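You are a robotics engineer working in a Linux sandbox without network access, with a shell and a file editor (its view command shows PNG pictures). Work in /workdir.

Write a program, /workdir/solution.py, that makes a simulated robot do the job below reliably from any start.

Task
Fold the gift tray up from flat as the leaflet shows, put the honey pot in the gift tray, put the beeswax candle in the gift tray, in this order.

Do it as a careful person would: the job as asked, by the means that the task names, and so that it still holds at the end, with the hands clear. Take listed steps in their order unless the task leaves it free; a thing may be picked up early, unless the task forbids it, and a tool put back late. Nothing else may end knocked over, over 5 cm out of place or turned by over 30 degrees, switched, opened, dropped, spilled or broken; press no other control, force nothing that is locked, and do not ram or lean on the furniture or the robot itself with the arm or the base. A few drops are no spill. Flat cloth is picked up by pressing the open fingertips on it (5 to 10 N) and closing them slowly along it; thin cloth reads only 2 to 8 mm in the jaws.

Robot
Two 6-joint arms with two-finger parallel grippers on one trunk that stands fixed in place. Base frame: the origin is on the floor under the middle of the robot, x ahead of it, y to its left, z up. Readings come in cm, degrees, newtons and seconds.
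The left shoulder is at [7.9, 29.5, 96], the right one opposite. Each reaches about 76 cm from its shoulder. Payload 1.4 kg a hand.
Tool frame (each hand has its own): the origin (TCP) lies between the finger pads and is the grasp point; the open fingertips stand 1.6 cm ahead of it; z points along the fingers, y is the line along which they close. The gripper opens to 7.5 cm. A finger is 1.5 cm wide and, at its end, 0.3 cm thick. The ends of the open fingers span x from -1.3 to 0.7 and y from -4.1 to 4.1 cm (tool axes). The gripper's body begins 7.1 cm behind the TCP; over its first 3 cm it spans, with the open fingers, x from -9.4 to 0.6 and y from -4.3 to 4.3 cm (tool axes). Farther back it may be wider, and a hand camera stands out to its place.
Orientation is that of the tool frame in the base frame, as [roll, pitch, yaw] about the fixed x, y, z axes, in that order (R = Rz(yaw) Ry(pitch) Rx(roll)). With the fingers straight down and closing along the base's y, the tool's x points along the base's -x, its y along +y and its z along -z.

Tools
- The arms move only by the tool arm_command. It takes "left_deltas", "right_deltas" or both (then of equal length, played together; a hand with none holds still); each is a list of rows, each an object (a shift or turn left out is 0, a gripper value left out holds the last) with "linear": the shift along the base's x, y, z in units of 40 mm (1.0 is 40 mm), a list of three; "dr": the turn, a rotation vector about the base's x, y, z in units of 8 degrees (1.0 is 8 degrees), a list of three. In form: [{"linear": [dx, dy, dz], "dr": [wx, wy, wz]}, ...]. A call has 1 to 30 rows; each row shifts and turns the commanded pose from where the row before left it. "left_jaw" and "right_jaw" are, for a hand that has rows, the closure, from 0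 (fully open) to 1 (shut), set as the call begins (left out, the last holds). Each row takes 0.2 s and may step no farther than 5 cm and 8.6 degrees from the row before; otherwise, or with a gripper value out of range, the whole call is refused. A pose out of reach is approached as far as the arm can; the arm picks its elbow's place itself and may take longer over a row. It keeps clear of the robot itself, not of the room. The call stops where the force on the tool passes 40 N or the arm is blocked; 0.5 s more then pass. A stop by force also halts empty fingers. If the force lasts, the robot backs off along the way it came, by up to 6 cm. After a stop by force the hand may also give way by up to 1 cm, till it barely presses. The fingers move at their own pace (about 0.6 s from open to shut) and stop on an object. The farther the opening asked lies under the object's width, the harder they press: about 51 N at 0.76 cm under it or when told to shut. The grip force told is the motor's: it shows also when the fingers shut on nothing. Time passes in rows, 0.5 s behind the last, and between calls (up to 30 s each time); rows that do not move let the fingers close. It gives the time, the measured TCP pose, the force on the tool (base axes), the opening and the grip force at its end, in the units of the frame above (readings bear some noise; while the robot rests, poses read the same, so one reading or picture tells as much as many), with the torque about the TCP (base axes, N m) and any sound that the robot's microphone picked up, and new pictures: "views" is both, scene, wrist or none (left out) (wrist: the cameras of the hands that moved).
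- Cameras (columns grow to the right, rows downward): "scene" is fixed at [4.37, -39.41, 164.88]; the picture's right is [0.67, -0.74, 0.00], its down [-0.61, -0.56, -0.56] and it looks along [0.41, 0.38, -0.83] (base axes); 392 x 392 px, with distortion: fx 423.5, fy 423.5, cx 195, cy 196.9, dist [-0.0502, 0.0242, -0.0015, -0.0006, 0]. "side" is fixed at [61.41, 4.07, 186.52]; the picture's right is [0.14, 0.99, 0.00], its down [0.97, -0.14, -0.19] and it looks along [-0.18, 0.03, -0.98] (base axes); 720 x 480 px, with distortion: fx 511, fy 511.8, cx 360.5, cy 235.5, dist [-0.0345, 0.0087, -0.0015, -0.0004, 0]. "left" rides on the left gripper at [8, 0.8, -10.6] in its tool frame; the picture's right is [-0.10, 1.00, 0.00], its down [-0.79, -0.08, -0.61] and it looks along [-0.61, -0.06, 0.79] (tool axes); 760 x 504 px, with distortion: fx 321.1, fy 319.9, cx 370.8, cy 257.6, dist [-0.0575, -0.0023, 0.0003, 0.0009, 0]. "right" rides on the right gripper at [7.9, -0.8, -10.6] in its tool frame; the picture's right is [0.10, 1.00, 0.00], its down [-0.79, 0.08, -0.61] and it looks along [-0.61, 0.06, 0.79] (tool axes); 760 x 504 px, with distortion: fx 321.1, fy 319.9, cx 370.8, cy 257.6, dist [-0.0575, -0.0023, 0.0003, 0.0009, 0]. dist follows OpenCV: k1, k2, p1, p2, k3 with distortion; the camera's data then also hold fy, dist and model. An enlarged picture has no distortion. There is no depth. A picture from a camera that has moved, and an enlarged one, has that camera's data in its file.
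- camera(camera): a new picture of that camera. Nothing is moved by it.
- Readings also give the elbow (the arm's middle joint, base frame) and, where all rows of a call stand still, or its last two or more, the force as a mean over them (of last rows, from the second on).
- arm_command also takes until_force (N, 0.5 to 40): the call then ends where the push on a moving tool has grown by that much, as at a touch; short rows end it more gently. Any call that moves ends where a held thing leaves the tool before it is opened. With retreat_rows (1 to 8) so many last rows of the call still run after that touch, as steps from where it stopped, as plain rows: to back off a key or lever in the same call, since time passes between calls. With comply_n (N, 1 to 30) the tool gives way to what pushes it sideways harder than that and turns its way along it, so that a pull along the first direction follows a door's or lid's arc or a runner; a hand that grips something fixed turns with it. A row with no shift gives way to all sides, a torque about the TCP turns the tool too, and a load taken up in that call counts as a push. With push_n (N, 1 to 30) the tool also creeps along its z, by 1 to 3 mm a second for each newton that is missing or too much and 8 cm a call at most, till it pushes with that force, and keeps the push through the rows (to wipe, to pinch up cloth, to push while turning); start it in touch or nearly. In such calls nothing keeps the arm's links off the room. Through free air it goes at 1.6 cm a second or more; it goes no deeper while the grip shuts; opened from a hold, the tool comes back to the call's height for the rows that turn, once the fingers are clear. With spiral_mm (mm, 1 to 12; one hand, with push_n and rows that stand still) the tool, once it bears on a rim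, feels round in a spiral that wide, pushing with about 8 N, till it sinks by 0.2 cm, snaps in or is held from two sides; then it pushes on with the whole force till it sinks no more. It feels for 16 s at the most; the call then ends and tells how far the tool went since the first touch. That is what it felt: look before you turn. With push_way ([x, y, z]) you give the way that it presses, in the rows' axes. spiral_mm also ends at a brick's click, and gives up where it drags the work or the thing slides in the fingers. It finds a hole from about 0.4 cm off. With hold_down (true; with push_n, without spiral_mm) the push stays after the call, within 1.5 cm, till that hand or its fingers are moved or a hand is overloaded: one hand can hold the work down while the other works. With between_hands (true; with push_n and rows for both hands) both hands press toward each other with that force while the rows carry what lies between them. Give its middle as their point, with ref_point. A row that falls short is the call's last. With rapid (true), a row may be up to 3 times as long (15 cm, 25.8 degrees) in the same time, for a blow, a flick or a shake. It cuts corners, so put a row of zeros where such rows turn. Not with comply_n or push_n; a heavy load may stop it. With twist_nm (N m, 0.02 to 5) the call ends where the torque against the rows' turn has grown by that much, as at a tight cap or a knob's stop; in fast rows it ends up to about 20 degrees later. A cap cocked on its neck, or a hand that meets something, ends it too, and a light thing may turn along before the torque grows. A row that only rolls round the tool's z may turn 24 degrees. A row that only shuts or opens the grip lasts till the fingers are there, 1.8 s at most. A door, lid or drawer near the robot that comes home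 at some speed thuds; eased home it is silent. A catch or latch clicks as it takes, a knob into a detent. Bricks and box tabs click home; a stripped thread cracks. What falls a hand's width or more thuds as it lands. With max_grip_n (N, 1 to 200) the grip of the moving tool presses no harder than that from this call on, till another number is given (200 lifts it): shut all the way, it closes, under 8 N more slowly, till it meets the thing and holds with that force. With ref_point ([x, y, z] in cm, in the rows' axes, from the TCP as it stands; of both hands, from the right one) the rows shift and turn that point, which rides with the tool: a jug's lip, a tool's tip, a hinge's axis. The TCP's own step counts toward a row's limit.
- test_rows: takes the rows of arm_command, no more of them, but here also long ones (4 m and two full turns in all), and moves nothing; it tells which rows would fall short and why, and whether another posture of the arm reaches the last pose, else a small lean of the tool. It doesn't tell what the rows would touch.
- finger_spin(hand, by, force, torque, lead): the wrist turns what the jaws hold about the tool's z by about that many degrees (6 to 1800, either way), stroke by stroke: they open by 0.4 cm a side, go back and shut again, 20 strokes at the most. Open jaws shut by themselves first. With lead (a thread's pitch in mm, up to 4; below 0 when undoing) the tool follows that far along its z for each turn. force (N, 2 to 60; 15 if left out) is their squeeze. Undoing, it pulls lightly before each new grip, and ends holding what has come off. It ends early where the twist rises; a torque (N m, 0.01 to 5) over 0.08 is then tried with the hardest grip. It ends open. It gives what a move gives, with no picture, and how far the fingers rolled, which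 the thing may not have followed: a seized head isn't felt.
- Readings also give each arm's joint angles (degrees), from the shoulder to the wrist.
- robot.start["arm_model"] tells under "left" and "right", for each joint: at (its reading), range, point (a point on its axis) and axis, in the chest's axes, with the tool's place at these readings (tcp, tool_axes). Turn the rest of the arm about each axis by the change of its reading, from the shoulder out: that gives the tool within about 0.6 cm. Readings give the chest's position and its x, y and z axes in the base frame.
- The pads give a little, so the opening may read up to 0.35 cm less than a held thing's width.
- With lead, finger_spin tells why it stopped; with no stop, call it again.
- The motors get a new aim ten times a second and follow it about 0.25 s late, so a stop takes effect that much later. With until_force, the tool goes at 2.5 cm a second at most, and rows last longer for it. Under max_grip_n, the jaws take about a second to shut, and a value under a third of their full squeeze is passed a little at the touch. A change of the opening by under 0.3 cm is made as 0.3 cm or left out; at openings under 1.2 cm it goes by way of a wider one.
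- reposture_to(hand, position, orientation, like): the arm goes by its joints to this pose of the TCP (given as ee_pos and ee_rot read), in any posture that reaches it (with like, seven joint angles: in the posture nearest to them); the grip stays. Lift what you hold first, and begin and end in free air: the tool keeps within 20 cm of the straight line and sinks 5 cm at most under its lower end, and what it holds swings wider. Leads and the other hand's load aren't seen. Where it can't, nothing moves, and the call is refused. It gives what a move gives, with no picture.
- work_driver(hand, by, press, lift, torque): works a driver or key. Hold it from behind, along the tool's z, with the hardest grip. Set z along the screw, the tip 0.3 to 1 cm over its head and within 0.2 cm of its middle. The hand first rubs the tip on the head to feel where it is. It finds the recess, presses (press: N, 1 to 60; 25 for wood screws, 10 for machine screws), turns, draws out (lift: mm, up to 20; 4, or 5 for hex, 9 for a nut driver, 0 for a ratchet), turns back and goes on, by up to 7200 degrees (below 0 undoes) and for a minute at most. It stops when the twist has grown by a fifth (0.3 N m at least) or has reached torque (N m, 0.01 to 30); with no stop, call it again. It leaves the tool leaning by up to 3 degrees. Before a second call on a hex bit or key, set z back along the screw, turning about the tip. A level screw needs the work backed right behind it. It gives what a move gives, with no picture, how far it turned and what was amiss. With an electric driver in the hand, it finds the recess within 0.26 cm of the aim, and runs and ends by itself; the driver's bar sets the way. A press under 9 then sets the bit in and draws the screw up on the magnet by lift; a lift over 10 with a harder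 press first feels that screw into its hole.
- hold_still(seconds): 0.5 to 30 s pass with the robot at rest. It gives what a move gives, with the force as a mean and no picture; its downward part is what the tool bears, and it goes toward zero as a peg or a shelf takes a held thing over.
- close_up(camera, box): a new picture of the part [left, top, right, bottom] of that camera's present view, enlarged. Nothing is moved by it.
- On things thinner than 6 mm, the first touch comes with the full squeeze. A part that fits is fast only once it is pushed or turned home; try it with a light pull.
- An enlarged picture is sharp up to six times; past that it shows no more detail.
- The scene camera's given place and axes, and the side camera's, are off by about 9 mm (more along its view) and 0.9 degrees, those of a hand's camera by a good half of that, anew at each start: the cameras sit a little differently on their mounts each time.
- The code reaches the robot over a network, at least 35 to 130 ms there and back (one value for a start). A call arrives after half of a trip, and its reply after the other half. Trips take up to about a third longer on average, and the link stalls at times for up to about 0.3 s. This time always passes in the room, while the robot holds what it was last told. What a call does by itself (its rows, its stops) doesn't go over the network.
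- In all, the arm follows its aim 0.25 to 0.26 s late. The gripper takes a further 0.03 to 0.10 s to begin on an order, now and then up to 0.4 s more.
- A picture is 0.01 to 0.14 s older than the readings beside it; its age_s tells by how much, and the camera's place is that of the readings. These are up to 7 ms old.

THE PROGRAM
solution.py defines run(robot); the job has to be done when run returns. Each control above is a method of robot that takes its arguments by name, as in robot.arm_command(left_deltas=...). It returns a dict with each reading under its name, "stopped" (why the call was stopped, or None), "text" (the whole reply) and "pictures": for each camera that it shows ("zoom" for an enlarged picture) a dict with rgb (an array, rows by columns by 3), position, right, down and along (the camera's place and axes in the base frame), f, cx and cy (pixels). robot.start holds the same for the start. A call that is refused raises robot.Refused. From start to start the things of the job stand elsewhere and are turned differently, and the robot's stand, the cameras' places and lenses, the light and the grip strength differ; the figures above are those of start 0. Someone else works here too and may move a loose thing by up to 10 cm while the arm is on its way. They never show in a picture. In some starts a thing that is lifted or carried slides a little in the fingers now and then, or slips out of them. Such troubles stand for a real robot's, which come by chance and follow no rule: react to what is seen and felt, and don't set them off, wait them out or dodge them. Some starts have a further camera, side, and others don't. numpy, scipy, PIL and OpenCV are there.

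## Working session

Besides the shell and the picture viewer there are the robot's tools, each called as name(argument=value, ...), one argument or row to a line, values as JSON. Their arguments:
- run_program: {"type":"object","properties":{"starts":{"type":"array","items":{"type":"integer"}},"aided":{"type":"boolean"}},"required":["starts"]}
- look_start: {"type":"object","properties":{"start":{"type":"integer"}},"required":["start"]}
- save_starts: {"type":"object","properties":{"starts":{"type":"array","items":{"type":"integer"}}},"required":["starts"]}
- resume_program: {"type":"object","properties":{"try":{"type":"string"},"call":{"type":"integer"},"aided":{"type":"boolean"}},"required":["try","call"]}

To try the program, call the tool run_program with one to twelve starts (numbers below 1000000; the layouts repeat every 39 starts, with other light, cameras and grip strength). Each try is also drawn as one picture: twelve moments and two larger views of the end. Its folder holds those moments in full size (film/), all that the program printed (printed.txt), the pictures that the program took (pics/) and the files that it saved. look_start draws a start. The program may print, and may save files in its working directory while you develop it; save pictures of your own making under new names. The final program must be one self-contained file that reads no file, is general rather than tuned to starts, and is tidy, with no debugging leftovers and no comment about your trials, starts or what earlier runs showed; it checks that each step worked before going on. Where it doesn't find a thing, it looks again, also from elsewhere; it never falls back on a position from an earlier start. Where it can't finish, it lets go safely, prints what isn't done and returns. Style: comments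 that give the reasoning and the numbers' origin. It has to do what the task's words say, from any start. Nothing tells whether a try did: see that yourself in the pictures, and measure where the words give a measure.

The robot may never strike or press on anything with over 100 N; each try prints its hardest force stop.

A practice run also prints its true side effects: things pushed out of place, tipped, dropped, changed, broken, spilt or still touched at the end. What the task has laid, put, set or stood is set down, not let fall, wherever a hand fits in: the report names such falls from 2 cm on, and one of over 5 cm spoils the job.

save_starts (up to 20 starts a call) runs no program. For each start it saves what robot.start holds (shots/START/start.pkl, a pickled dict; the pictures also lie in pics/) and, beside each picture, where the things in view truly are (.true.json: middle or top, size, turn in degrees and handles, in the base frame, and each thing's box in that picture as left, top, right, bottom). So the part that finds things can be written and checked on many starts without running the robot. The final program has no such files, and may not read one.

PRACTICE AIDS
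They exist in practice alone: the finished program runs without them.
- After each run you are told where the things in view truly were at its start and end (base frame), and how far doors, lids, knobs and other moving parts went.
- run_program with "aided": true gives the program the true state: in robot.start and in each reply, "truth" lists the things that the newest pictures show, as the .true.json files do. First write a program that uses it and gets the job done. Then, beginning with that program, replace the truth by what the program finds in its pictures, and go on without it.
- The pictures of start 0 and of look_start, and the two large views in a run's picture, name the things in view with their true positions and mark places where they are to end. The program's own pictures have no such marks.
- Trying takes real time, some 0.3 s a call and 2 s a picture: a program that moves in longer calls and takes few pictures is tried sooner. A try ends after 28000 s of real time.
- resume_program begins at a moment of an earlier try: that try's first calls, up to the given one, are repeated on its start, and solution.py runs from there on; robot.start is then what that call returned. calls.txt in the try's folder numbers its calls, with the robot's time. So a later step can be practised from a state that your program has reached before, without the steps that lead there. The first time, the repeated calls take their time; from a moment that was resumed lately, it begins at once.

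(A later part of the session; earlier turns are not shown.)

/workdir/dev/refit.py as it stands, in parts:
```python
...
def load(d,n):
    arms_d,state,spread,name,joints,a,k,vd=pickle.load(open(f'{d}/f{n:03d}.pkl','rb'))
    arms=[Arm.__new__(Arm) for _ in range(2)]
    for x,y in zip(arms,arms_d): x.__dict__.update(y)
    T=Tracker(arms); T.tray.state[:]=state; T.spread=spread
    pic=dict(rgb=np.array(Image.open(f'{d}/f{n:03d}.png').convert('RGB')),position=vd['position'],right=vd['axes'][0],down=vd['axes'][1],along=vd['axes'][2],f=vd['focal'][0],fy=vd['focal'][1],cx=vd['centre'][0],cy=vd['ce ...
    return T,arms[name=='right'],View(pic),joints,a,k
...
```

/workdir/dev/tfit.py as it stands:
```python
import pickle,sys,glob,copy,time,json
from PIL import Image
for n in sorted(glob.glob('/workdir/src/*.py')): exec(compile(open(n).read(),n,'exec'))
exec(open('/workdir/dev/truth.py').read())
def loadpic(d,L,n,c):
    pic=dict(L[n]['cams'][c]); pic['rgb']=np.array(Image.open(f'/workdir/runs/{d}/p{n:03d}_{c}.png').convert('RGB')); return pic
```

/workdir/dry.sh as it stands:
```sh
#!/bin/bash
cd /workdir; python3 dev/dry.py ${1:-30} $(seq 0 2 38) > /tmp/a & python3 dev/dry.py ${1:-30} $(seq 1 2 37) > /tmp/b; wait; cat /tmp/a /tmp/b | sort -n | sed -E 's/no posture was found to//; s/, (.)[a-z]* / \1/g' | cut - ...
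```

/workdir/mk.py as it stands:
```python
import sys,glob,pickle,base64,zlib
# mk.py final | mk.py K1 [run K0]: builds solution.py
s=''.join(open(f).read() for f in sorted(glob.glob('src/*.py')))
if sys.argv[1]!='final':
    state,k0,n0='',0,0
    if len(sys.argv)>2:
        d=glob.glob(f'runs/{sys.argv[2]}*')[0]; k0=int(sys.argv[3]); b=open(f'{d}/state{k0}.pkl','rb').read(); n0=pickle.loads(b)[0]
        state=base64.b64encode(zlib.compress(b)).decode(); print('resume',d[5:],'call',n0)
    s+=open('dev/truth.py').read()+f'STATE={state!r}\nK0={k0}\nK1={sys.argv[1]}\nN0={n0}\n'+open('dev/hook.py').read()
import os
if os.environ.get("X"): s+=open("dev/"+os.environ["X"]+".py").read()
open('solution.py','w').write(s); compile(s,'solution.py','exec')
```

```bash
cd /workdir && python3 dev/dry.py 60 22 | cut -c1-170; timeout 570 ./dry.sh 60 | cut -c1-210
```

```text
    slide the blank 320 3.7 [] l [28.64 11.78 74.3 ] cam180 tilt0 way0 r [ 44.86 -11.78  74.3 ] cam180 tilt0 way0
    slide the blank 144 3.0 [] l [32.02  8.22 74.48] cam179 tilt14 way-135 r [38.75 -8.5  74.3 ] cam180 tilt0 way0
    seesaw the blank 768 2.2 [('wall', 1), 2.6] l [38.11  7.96 80.3 ] cam-177 tilt27 way-58 r [ 32.38 -20.41 103.64] cam166 tilt28 way81
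    tip the blank up 480 3.5 [] r [32.87 -9.16 80.44] cam177 tilt22 way87 l [ 32.33  19.49 103.64] cam-167 tilt32 way-86
    drag the tray 26 4.8 [('wall', 1)] l [30.96  7.72 79.66] cam-151 tilt40 way-98 r [ 32.38 -20.41 103.64] cam166 tilt28 way81
    drag the tray 34 6.4 [('wall', 1)] l [28.51  2.25 79.66] cam75 tilt40 way-52 r [ 34.21 -20.42 103.64] cam166 tilt28 way80
    push a wall over 2382 2.2 [] r [34.2  -2.55 76.31] cam135 tilt20 way45 l [39.82  4.39 74.73] cam141 tilt35 way-90
    push a wall over 2010 2.3 [] l [39.94  2.75 76.53] cam180 tilt35 way-90 r [34.5  -4.39 74.73] cam-90 tilt35 way90
    fold an ear 1554 1.9 [] l [36.59  8.67 80.99] cam-178 tilt14 way-178 r [ 39.   -11.25  74.47] cam180 tilt35 way90
    fold an ear 1036 0.7 [] l [37.41  8.67 80.99] cam178 tilt14 way-2 r [ 34.64 -10.83  74.58] cam138 tilt35 way60
    fold an ear 1020 2.0 [] r [36.59 -8.67 80.99] cam178 tilt14 way178 l [39.   11.25 74.47] cam180 tilt35 way-90
    fold an ear 680 0.9 [] r [37.41 -8.67 80.99] cam-178 tilt14 way2 l [38.29 11.26 74.6 ] cam177 tilt28 way-120
    rock the tray 144 1.6 [('wall', 1)] l [31.51  7.31 83.04] cam89 tilt57 way-95 r [ 36.03 -20.44 103.64] cam166 tilt28 way80
    rock the tray 144 1.6 [('wall', 1)] r [31.51 -7.31 83.04] cam-89 tilt57 way95 l [ 36.03  20.44 103.64] cam-166 tilt28 way-80
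    roll an end 971 0.8 [] l [37.   7.9 74.8] cam-180 tilt0 way0 r [36.12 -3.77 74.76] cam175 tilt35 way30
    roll an end 846 0.5 [] r [37.  -7.9 74.8] cam180 tilt0 way0 l [36.12  3.77 74.76] cam-175 tilt35 way-30
    put the honey pot in the tray 583 2.7 [] l [37.03  3.46 76.62] cam100 tilt12 way-80 r [ 36.03 -20.44 103.64] cam166 tilt28 way80
    put the beeswax candle in the tray 583 1.9 [] r [37.03 -3.46 75.02] cam-100 tilt12 way80 l [ 36.03  20.44 103.64] cam-166 tilt28 way-80
22 e24 (37,0) ok | slide 3.7, slide 3.0, seesaw 2.2, tip 3.5, drag 4.8, drag 6.4, push 2.2, push 2.3, fold 1.9, fold 0.7, fold 2.0, fold 0.9, rock 1.6, rock 1.6, roll 0.8
0 e29 (36,6) ok | slide 2.4 s2.9 s2.2 t3.4 d4.6 d6.2 p2.3 p2.4 f1.3 f0.7 f2.0 f0.9 r1.6 r1.6 r0.8 r0.5 p2.6 p1.9 | 576s cpu 18s
1 e22 (37,0) ok | slide 3.2 s3.2 s2.2 t3.5 d4.8 d6.4 p2.2 p2.3 f1.9 f0.7 f2.0 f0.9 r1.6 r1.6 r0.8 r0.5 p2.7 p1.9 | 578s cpu 18s
2 e14 (37,2) ok | slide 3.7 s3.4 s1.7 t1.7 d4.8 d6.4 p2.2 p0.3 f1.9 f0.7 f2.0 f0.9 r1.6 r1.6 r0.8 r0.5 p2.6 p1.9 | 579s cpu 18s
3 e22 (37,0) ok | slide 3.6 s3.2 s2.2 t3.5 d4.8 d6.4 p2.2 p2.3 f1.9 f0.7 f2.0 f0.9 r1.6 r1.6 r0.8 r0.5 p2.7 p1.9 | 576s cpu 18s
4 e23 (37,0) ok | slide 3.5 s3.2 s2.2 t3.5 d4.8 d6.4 p2.2 p2.3 f1.6 f0.7 f2.0 f0.9 r1.6 r1.6 r0.8 r0.5 p2.7 p1.9 | 576s cpu 18s
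5 e19 (37,4) ok | slide 3.6 s3.4 s2.2 t0.8 d4.7 d6.3 p2.2 p2.3 f1.9 f0.7 f2.0 f0.9 r1.6 r1.6 r0.8 r0.5 p2.7 p1.9 | 579s cpu 17s
6 e32 (39,0) ok | slide 3.0 s3.0 s2.2 t3.5 d4.7 d6.3 p2.2 p2.3 f1.9 f0.7 f2.0 f0.9 r1.6 r1.6 r0.8 r0.5 p2.4 p1.9 | 579s cpu 17s
7 e23 (33,0) ok | slide 3.8 s2.8 s2.2 t3.5 d4.7 d6.2 p2.3 p2.3 f1.3 f0.7 f2.0 f0.9 r1.6 r1.6 r0.8 r0.5 p2.7 p1.9 | 576s cpu 18s
8 e28 (37,0) ok | slide 2.8 s2.2 t3.5 d4.8 d6.4 p2.2 p2.3 f1.9 f0.7 f2.0 f0.9 r1.6 r1.6 r0.8 r0.5 p2.7 p1.9 | 564s cpu 18s
9 e24 (37,0) ok | slide 3.3 s3.1 s2.2 t3.5 d4.8 d6.4 p2.2 p2.3 f1.9 f0.7 f2.0 f0.9 r1.6 r1.6 r0.8 r0.5 p2.7 p1.9 | 577s cpu 18s
10 e28 (37,0) ok | slide 3.1 s2.2 t3.5 d4.8 d6.4 p2.2 p2.3 f1.9 f0.7 f2.0 f0.9 r1.6 r1.6 r0.8 r0.5 p2.7 p1.9 | 564s cpu 17s
11 e27 (37,0) ok | slide 3.3 s2.8 s2.2 t3.5 d4.8 d6.4 p2.2 p2.3 f1.9 f0.7 f2.0 f0.9 r1.6 r1.6 r0.8 r0.5 p2.7 p1.9 | 580s cpu 18s
12 e27 (37,0) ok | slide 3.7 s3.1 s2.2 t3.5 d4.8 d6.4 p2.2 p2.3 f1.9 f0.7 f2.0 f0.9 r1.6 r1.6 r0.8 r0.5 p2.7 p1.9 | 579s cpu 18s
13 e28 (36,4) ok | slide 1.8 s2.2 t3.4 d5.4 d6.3 p2.5 p1.9 f0.7 f1.0 f0.7 f1.1 r1.6 r1.6 r0.8 r0.6 p2.6 p1.9 | 564s cpu 17s
14 e21 (33,4) ok | slide 3.2 s3.4 s2.2 t2.8 d4.6 d6.2 p2.3 p2.3 f1.4 f0.7 f2.0 f0.9 r1.6 r1.6 r0.8 r0.5 p2.6 p1.9 | 577s cpu 18s
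15 e29 (37,0) ok | slide 2.9 s2.6 s2.2 t3.5 d4.8 d6.4 p2.2 p2.3 f1.9 f0.7 f2.0 f0.9 r1.6 r1.6 r0.8 r0.5 p2.6 p1.9 | 580s cpu 18s
16 e18 (37,4) ok | slide 3.6 s3.4 s2.2 t0.8 d4.7 d6.3 p2.2 p2.1 f1.7 f0.7 f2.0 f0.9 r1.6 r1.6 r0.8 r0.5 p2.7 p1.9 | 577s cpu 18s
17 e28 (37,2) ok | slide 3.4 s3.0 s2.2 t3.4 d4.8 d6.4 p2.2 p2.3 f1.3 f0.7 f2.0 f0.9 r1.6 r1.6 r0.8 r0.5 p2.7 p1.9 | 578s cpu 18s
18 e33 (40,0) ok | slide 3.0 s2.9 s2.2 t3.5 d4.7 d6.3 p2.6 p2.3 f1.9 f0.7 f2.0 f0.9 r1.6 r1.6 r0.8 r0.5 p2.7 p1.9 | 587s cpu 18s
19 e17 (37,0) ok | slide 3.3 s2.2 t3.5 d4.8 d6.4 p2.2 p2.1 f1.9 f0.7 f2.0 f0.9 r1.6 r1.6 r0.8 r0.5 p2.7 p1.9 | 561s cpu 18s
20 e22 (37,0) ok | slide 3.1 s3.0 s2.2 t3.5 d4.8 d6.4 p2.2 p2.3 f1.4 f0.7 f2.0 f0.9 r1.6 r1.6 r0.8 r0.5 p2.7 p1.9 | 581s cpu 19s
21 e23 (37,0) ok | slide 3.6 s3.2 s2.2 t3.5 d4.8 d6.4 p2.2 p2.3 f1.9 f0.7 f2.0 f0.9 r1.6 r1.6 r0.8 r0.5 p2.7 p1.9 | 577s cpu 19s
22 e24 (37,0) ok | slide 3.7 s3.0 s2.2 t3.5 d4.8 d6.4 p2.2 p2.3 f1.9 f0.7 f2.0 f0.9 r1.6 r1.6 r0.8 r0.5 p2.7 p1.9 | 576s cpu 19s
23 e16 (37,2) ok | slide 3.7 s3.4 s2.2 t3.2 d4.8 d6.4 p2.2 p2.1 f1.4 f0.7 f2.0 f0.9 r1.6 r1.6 r0.8 r0.5 p2.7 p1.9 | 580s cpu 19s
24 e34 (40,0) ok | slide 3.2 s3.1 s2.2 t3.4 d4.7 d6.3 p2.6 p2.3 f1.9 f0.7 f2.0 f0.9 r1.6 r1.6 r0.8 r0.5 p2.4 p1.9 | 579s cpu 18s
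25 e17 (37,0) ok | slide 3.4 s3.4 s2.2 t2.7 d4.8 d6.4 p2.2 p2.1 f1.9 f0.7 f2.0 f0.9 r1.6 r1.6 r0.8 r0.5 p2.7 p1.9 | 577s cpu 19s
26 e19 (37,2) ok | slide 3.7 s3.4 s2.2 t1.8 d4.8 d6.4 p2.2 p2.3 f1.9 f0.7 f2.0 f0.9 r1.6 r1.6 r0.8 r0.5 p2.7 p1.9 | 582s cpu 19s
27 e24 (33,2) ok | slide 3.6 s2.6 s2.2 t2.9 d5.5 p2.3 p2.3 f1.3 f0.7 f2.0 f0.9 r1.6 r1.6 r0.8 r0.5 p2.7 p1.9 | 561s cpu 19s
28 e32 (40,4) ok | slide 2.4 s2.9 s2.2 t3.4 d5.3 d6.2 p2.5 p1.4 f0.7 f1.1 f0.7 f1.1 r1.6 r1.5 r0.8 r0.6 p2.4 p1.9 | 580s cpu 17s
29 e34 (41,0) ok | slide 3.2 s3.0 s2.2 t3.4 d4.7 d6.2 p2.6 p2.2 f1.9 f0.7 f2.0 f0.9 r1.6 r1.6 r0.8 r0.5 p2.7 p1.9 | 579s cpu 17s
30 e28 (37,0) ok | slide 3.3 s3.0 s2.2 t3.5 d4.8 d6.4 p2.2 p2.3 f1.9 f0.7 f2.0 f0.9 r1.6 r1.6 r0.8 r0.5 p2.7 p1.9 | 584s cpu 18s
31 e34 (40,0) ok | slide 2.8 s3.1 s2.2 t3.5 d4.7 d6.3 p2.6 p2.3 f1.9 f0.7 f2.1 f0.9 r1.6 r1.6 r0.8 r0.6 p2.7 p1.9 | 580s cpu 17s
32 e24 (37,0) ok | slide 3.7 s2.9 s2.2 t3.5 d4.8 d6.4 p2.2 p2.3 f1.9 f0.7 f2.0 f0.9 r1.6 r1.6 r0.8 r0.5 p2.7 p1.9 | 580s cpu 17s
33 e25 (37,2) ok | slide 3.7 s2.8 s2.2 t3.5 d4.8 d6.4 p2.2 p2.3 f1.4 f0.7 f2.0 f0.9 r1.6 r1.6 r0.8 r0.5 p2.7 p1.9 | 582s cpu 18s
34 e33 (40,0) ok | slide 3.0 s2.8 s2.2 t3.5 d4.7 d6.3 p2.6 p2.3 f1.9 f0.7 f2.0 f0.9 r1.6 r1.6 r0.8 r0.5 p2.7 p1.9 | 584s cpu 17s
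35 e28 (37,0) ok | slide 3.2 s3.2 s2.2 t3.5 d4.8 d6.4 p2.2 p2.3 f1.9 f0.7 f2.0 f0.9 r1.6 r1.6 r0.8 r0.5 p2.7 p1.9 | 580s cpu 17s
36 e22 (37,0) ok | slide 2.9 s3.4 s2.8 s2.2 t3.5 d4.8 d6.4 p2.2 p2.3 f1.9 f0.7 f2.0 f0.9 r1.6 r1.6 r0.8 r0.5 p2.7 p1.9 | 596s cpu 17s
37 e28 (37,0) ok | slide 3.2 s2.6 s2.2 t3.5 d4.8 d6.4 p2.2 p2.3 f1.9 f0.7 f2.0 f0.9 r1.6 r1.6 r0.8 r0.5 p2.7 p1.9 | 581s cpu 17s
38 e28 (37,0) ok | slide 2.7 s2.2 t3.5 d4.8 d6.4 p2.2 p2.3 f1.9 f0.7 f2.0 f0.9 r1.6 r1.6 r0.8 r0.5 p2.7 p1.9 | 564s cpu 17s
```

```bash
cd /workdir && python3 - <<'E'
import json,glob,numpy as np
L=np.load('layouts.npy')
for k in range(39):
    for f in glob.glob(f'shots/{k}/pics/*.true.json'):
        t=json.load(open(f)); t=t if isinstance(t,list) else t.get('things',t)
        l=[x for x in t if 'leaflet' in x.get('name','')]
        if l:
            l=l[0]; c=l.get('centre') or l.get('middle')
            if k==0: print(l)
            print(k,'%.0f,%.0f y%.0f'%(c[0]-L[k][1],c[1],l.get('yaw',l.get('turn',0))),end=' | '); break
E
sed -n '/=== step 17 /,/=== step 18 /p' runs/062_start30/out.txt | grep -v fit | cut -c1-150 | head -40
```

```text
=== step 17 call 303 t539
>>> roll_end [1]
   choose roll an end 1438 best 1.0 took 1.0 [] l cam178 tilt0 way0 r cam-85 tilt35 way60
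305 t548 pin:1500 l 37.5,20.9,11.0 off -0.1,-0.2,-0.0 1° gap 0.0
305 t548 pin:1500 r 35.5,-2.4,8.3 off -0.2,-0.3,-0.7 1° gap 0.0
308 t551 press:896 r 35.5,-2.4,1.6 off -0.1,-0.1,-0.5 1° gap 0.0
309 t555 press:901 r 35.7,-2.2,0.8 off 0.0,0.0,-0.2 0° gap 0.0 F [  0.   0. -11.]
311 t558 insist:917 l 37.6,20.7,4.8 off 0.0,-0.1,0.0 0° gap 0.0 F [0. 0. 0.]
312 t560 insist:917 l 37.6,18.2,5.3 off -0.0,0.8,-0.3 2° gap 0.0 F [0. 0. 0.]
313 t562 insist:917 l 37.5,16.2,6.8 off 0.1,0.8,0.2 2° gap 0.0 F [ 0. -1.  0.]
314 t564 insist:917 l 37.4,14.2,7.5 off 0.0,0.3,0.9 1° gap 0.0 F [ 0. -2.  0.]
315 t565 insist:917 l 37.4,14.1,6.6 off 0.1,0.1,-0.1 1° gap 4.99 F [ 0. -2. -1.]
316 t566 insist:917 l 37.4,12.6,6.6 off 0.1,-0.1,-0.1 0° gap 4.99 F [-0. -2. -1.]
317 t568 insist:917 l 37.3,10.2,6.3 off 0.1,1.0,-0.1 2° gap 4.97 F [-0. -2. -1.]
318 t570 insist:917 l 37.3,8.3,5.1 off 0.1,-0.7,0.5 1° gap 5.02 F [-1. -4. -1.]
319 t571 insist:917 l 37.3,8.1,3.9 off 0.1,-0.5,0.6 1° gap 4.5 F [-1. -3. -1.]
320 t572 insist:917 l 37.3,8.4,2.9 off 0.1,-0.4,0.8 1° gap 3.93 F [-1. -2. -2.]
321 t574 insist:917 l 37.3,8.6,1.8 off -0.3,-0.3,0.2 1° gap 3.51 F [-1. -1. -3.]
322 t575 insist:917 l 37.3,8.8,0.9 off -0.1,-0.0,-0.3 0° gap 2.83 5N F [-1. -1. -3.]
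   !! 323 ['stopped=stopped in row 2 (left hand): the held thing left the tool; the commanded pose is now the measured one']
323 t577 insist:917 l 37.2,9.2,0.7 off 0.0,0.0,0.0 0° gap 2.26
324 t580 insist:917 r 35.7,-2.2,0.8 off -0.1,0.0,-0.2 0° gap 0.0 F [  0.   0. -11.]
325 t581 insist:917 l 37.3,9.1,0.8 off -0.1,0.0,-0.3 0° gap 2.16 1N F [-0. -1. -3.]
326 t583 seat_tabs:1658 l 37.3,9.7,0.9 off -0.1,-0.1,-0.4 0° gap 0.83 45N
327 t584 seat_tabs:1659 l 37.3,9.7,0.9 off -0.2,-0.1,-0.4 0° gap 0.83 45N
328 t585 seat_tabs:1663 l 37.3,9.7,0.9 off -0.2,-0.1,-0.4 0° gap 0.83 45N
329 t589 seat_tabs:1664 l 37.3,9.7,0.4 off -0.2,0.0,-0.1 0° gap 0.83 45N F [  0.   0. -11.]
330 t590 seat_tabs:1665 l 37.1,9.8,0.3 off -0.0,-0.1,0.1 0° gap 0.83 45N
331 t592 seat_tabs:1668 l 37.1,9.8,0.3 off -0.0,-0.2,0.2 0° gap 1.43
332 t593 seat_tabs:1658 l 37.3,9.7,1.9 off -0.2,-0.0,-0.5 1° gap 1.43
333 t594 seat_tabs:1659 l 37.3,9.7,1.9 off -0.3,-0.0,-0.4 1° gap 0.83 60N
334 t596 seat_tabs:1663 l 37.3,9.7,1.9 off -0.3,-0.0,-0.3 1° gap 0.91 10N
   !! 335 ['heard=click, click']
335 t599 seat_tabs:1664 l 37.3,9.7,1.4 off -0.3,-0.0,-0.7 1° gap 0.94 8N F [  0.   0. -11.]
336 t600 seat_tabs:1665 l 37.1,9.7,0.8 off 0.0,-0.1,0.1 0° gap 0.94 7N
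337 t602 seat_tabs:1669 l 37.1,9.7,0.8 off -0.0,-0.1,0.1 0° gap 3.04
338 t604 seat_tabs:1670 l 37.3,9.7,8.9 off 0.0,-0.1,-0.4 0° gap 3.04
339 t606 unpin:1510 r 35.5,-2.3,8.1 off 0.0,-0.0,-0.1 1° gap 0.0
340 t610 roll_end:1650 r 36.1,-12.9,20.6 off -0.3,-0.2,-0.5 0° gap 0.0
341 t612 level_top:1678 l 37.3,9.3,8.1 off 0.1,-0.0,-0.1 1° gap 0.0
```

```bash
cd /workdir && python3 mk.py 45
```

```text
(no output)
```

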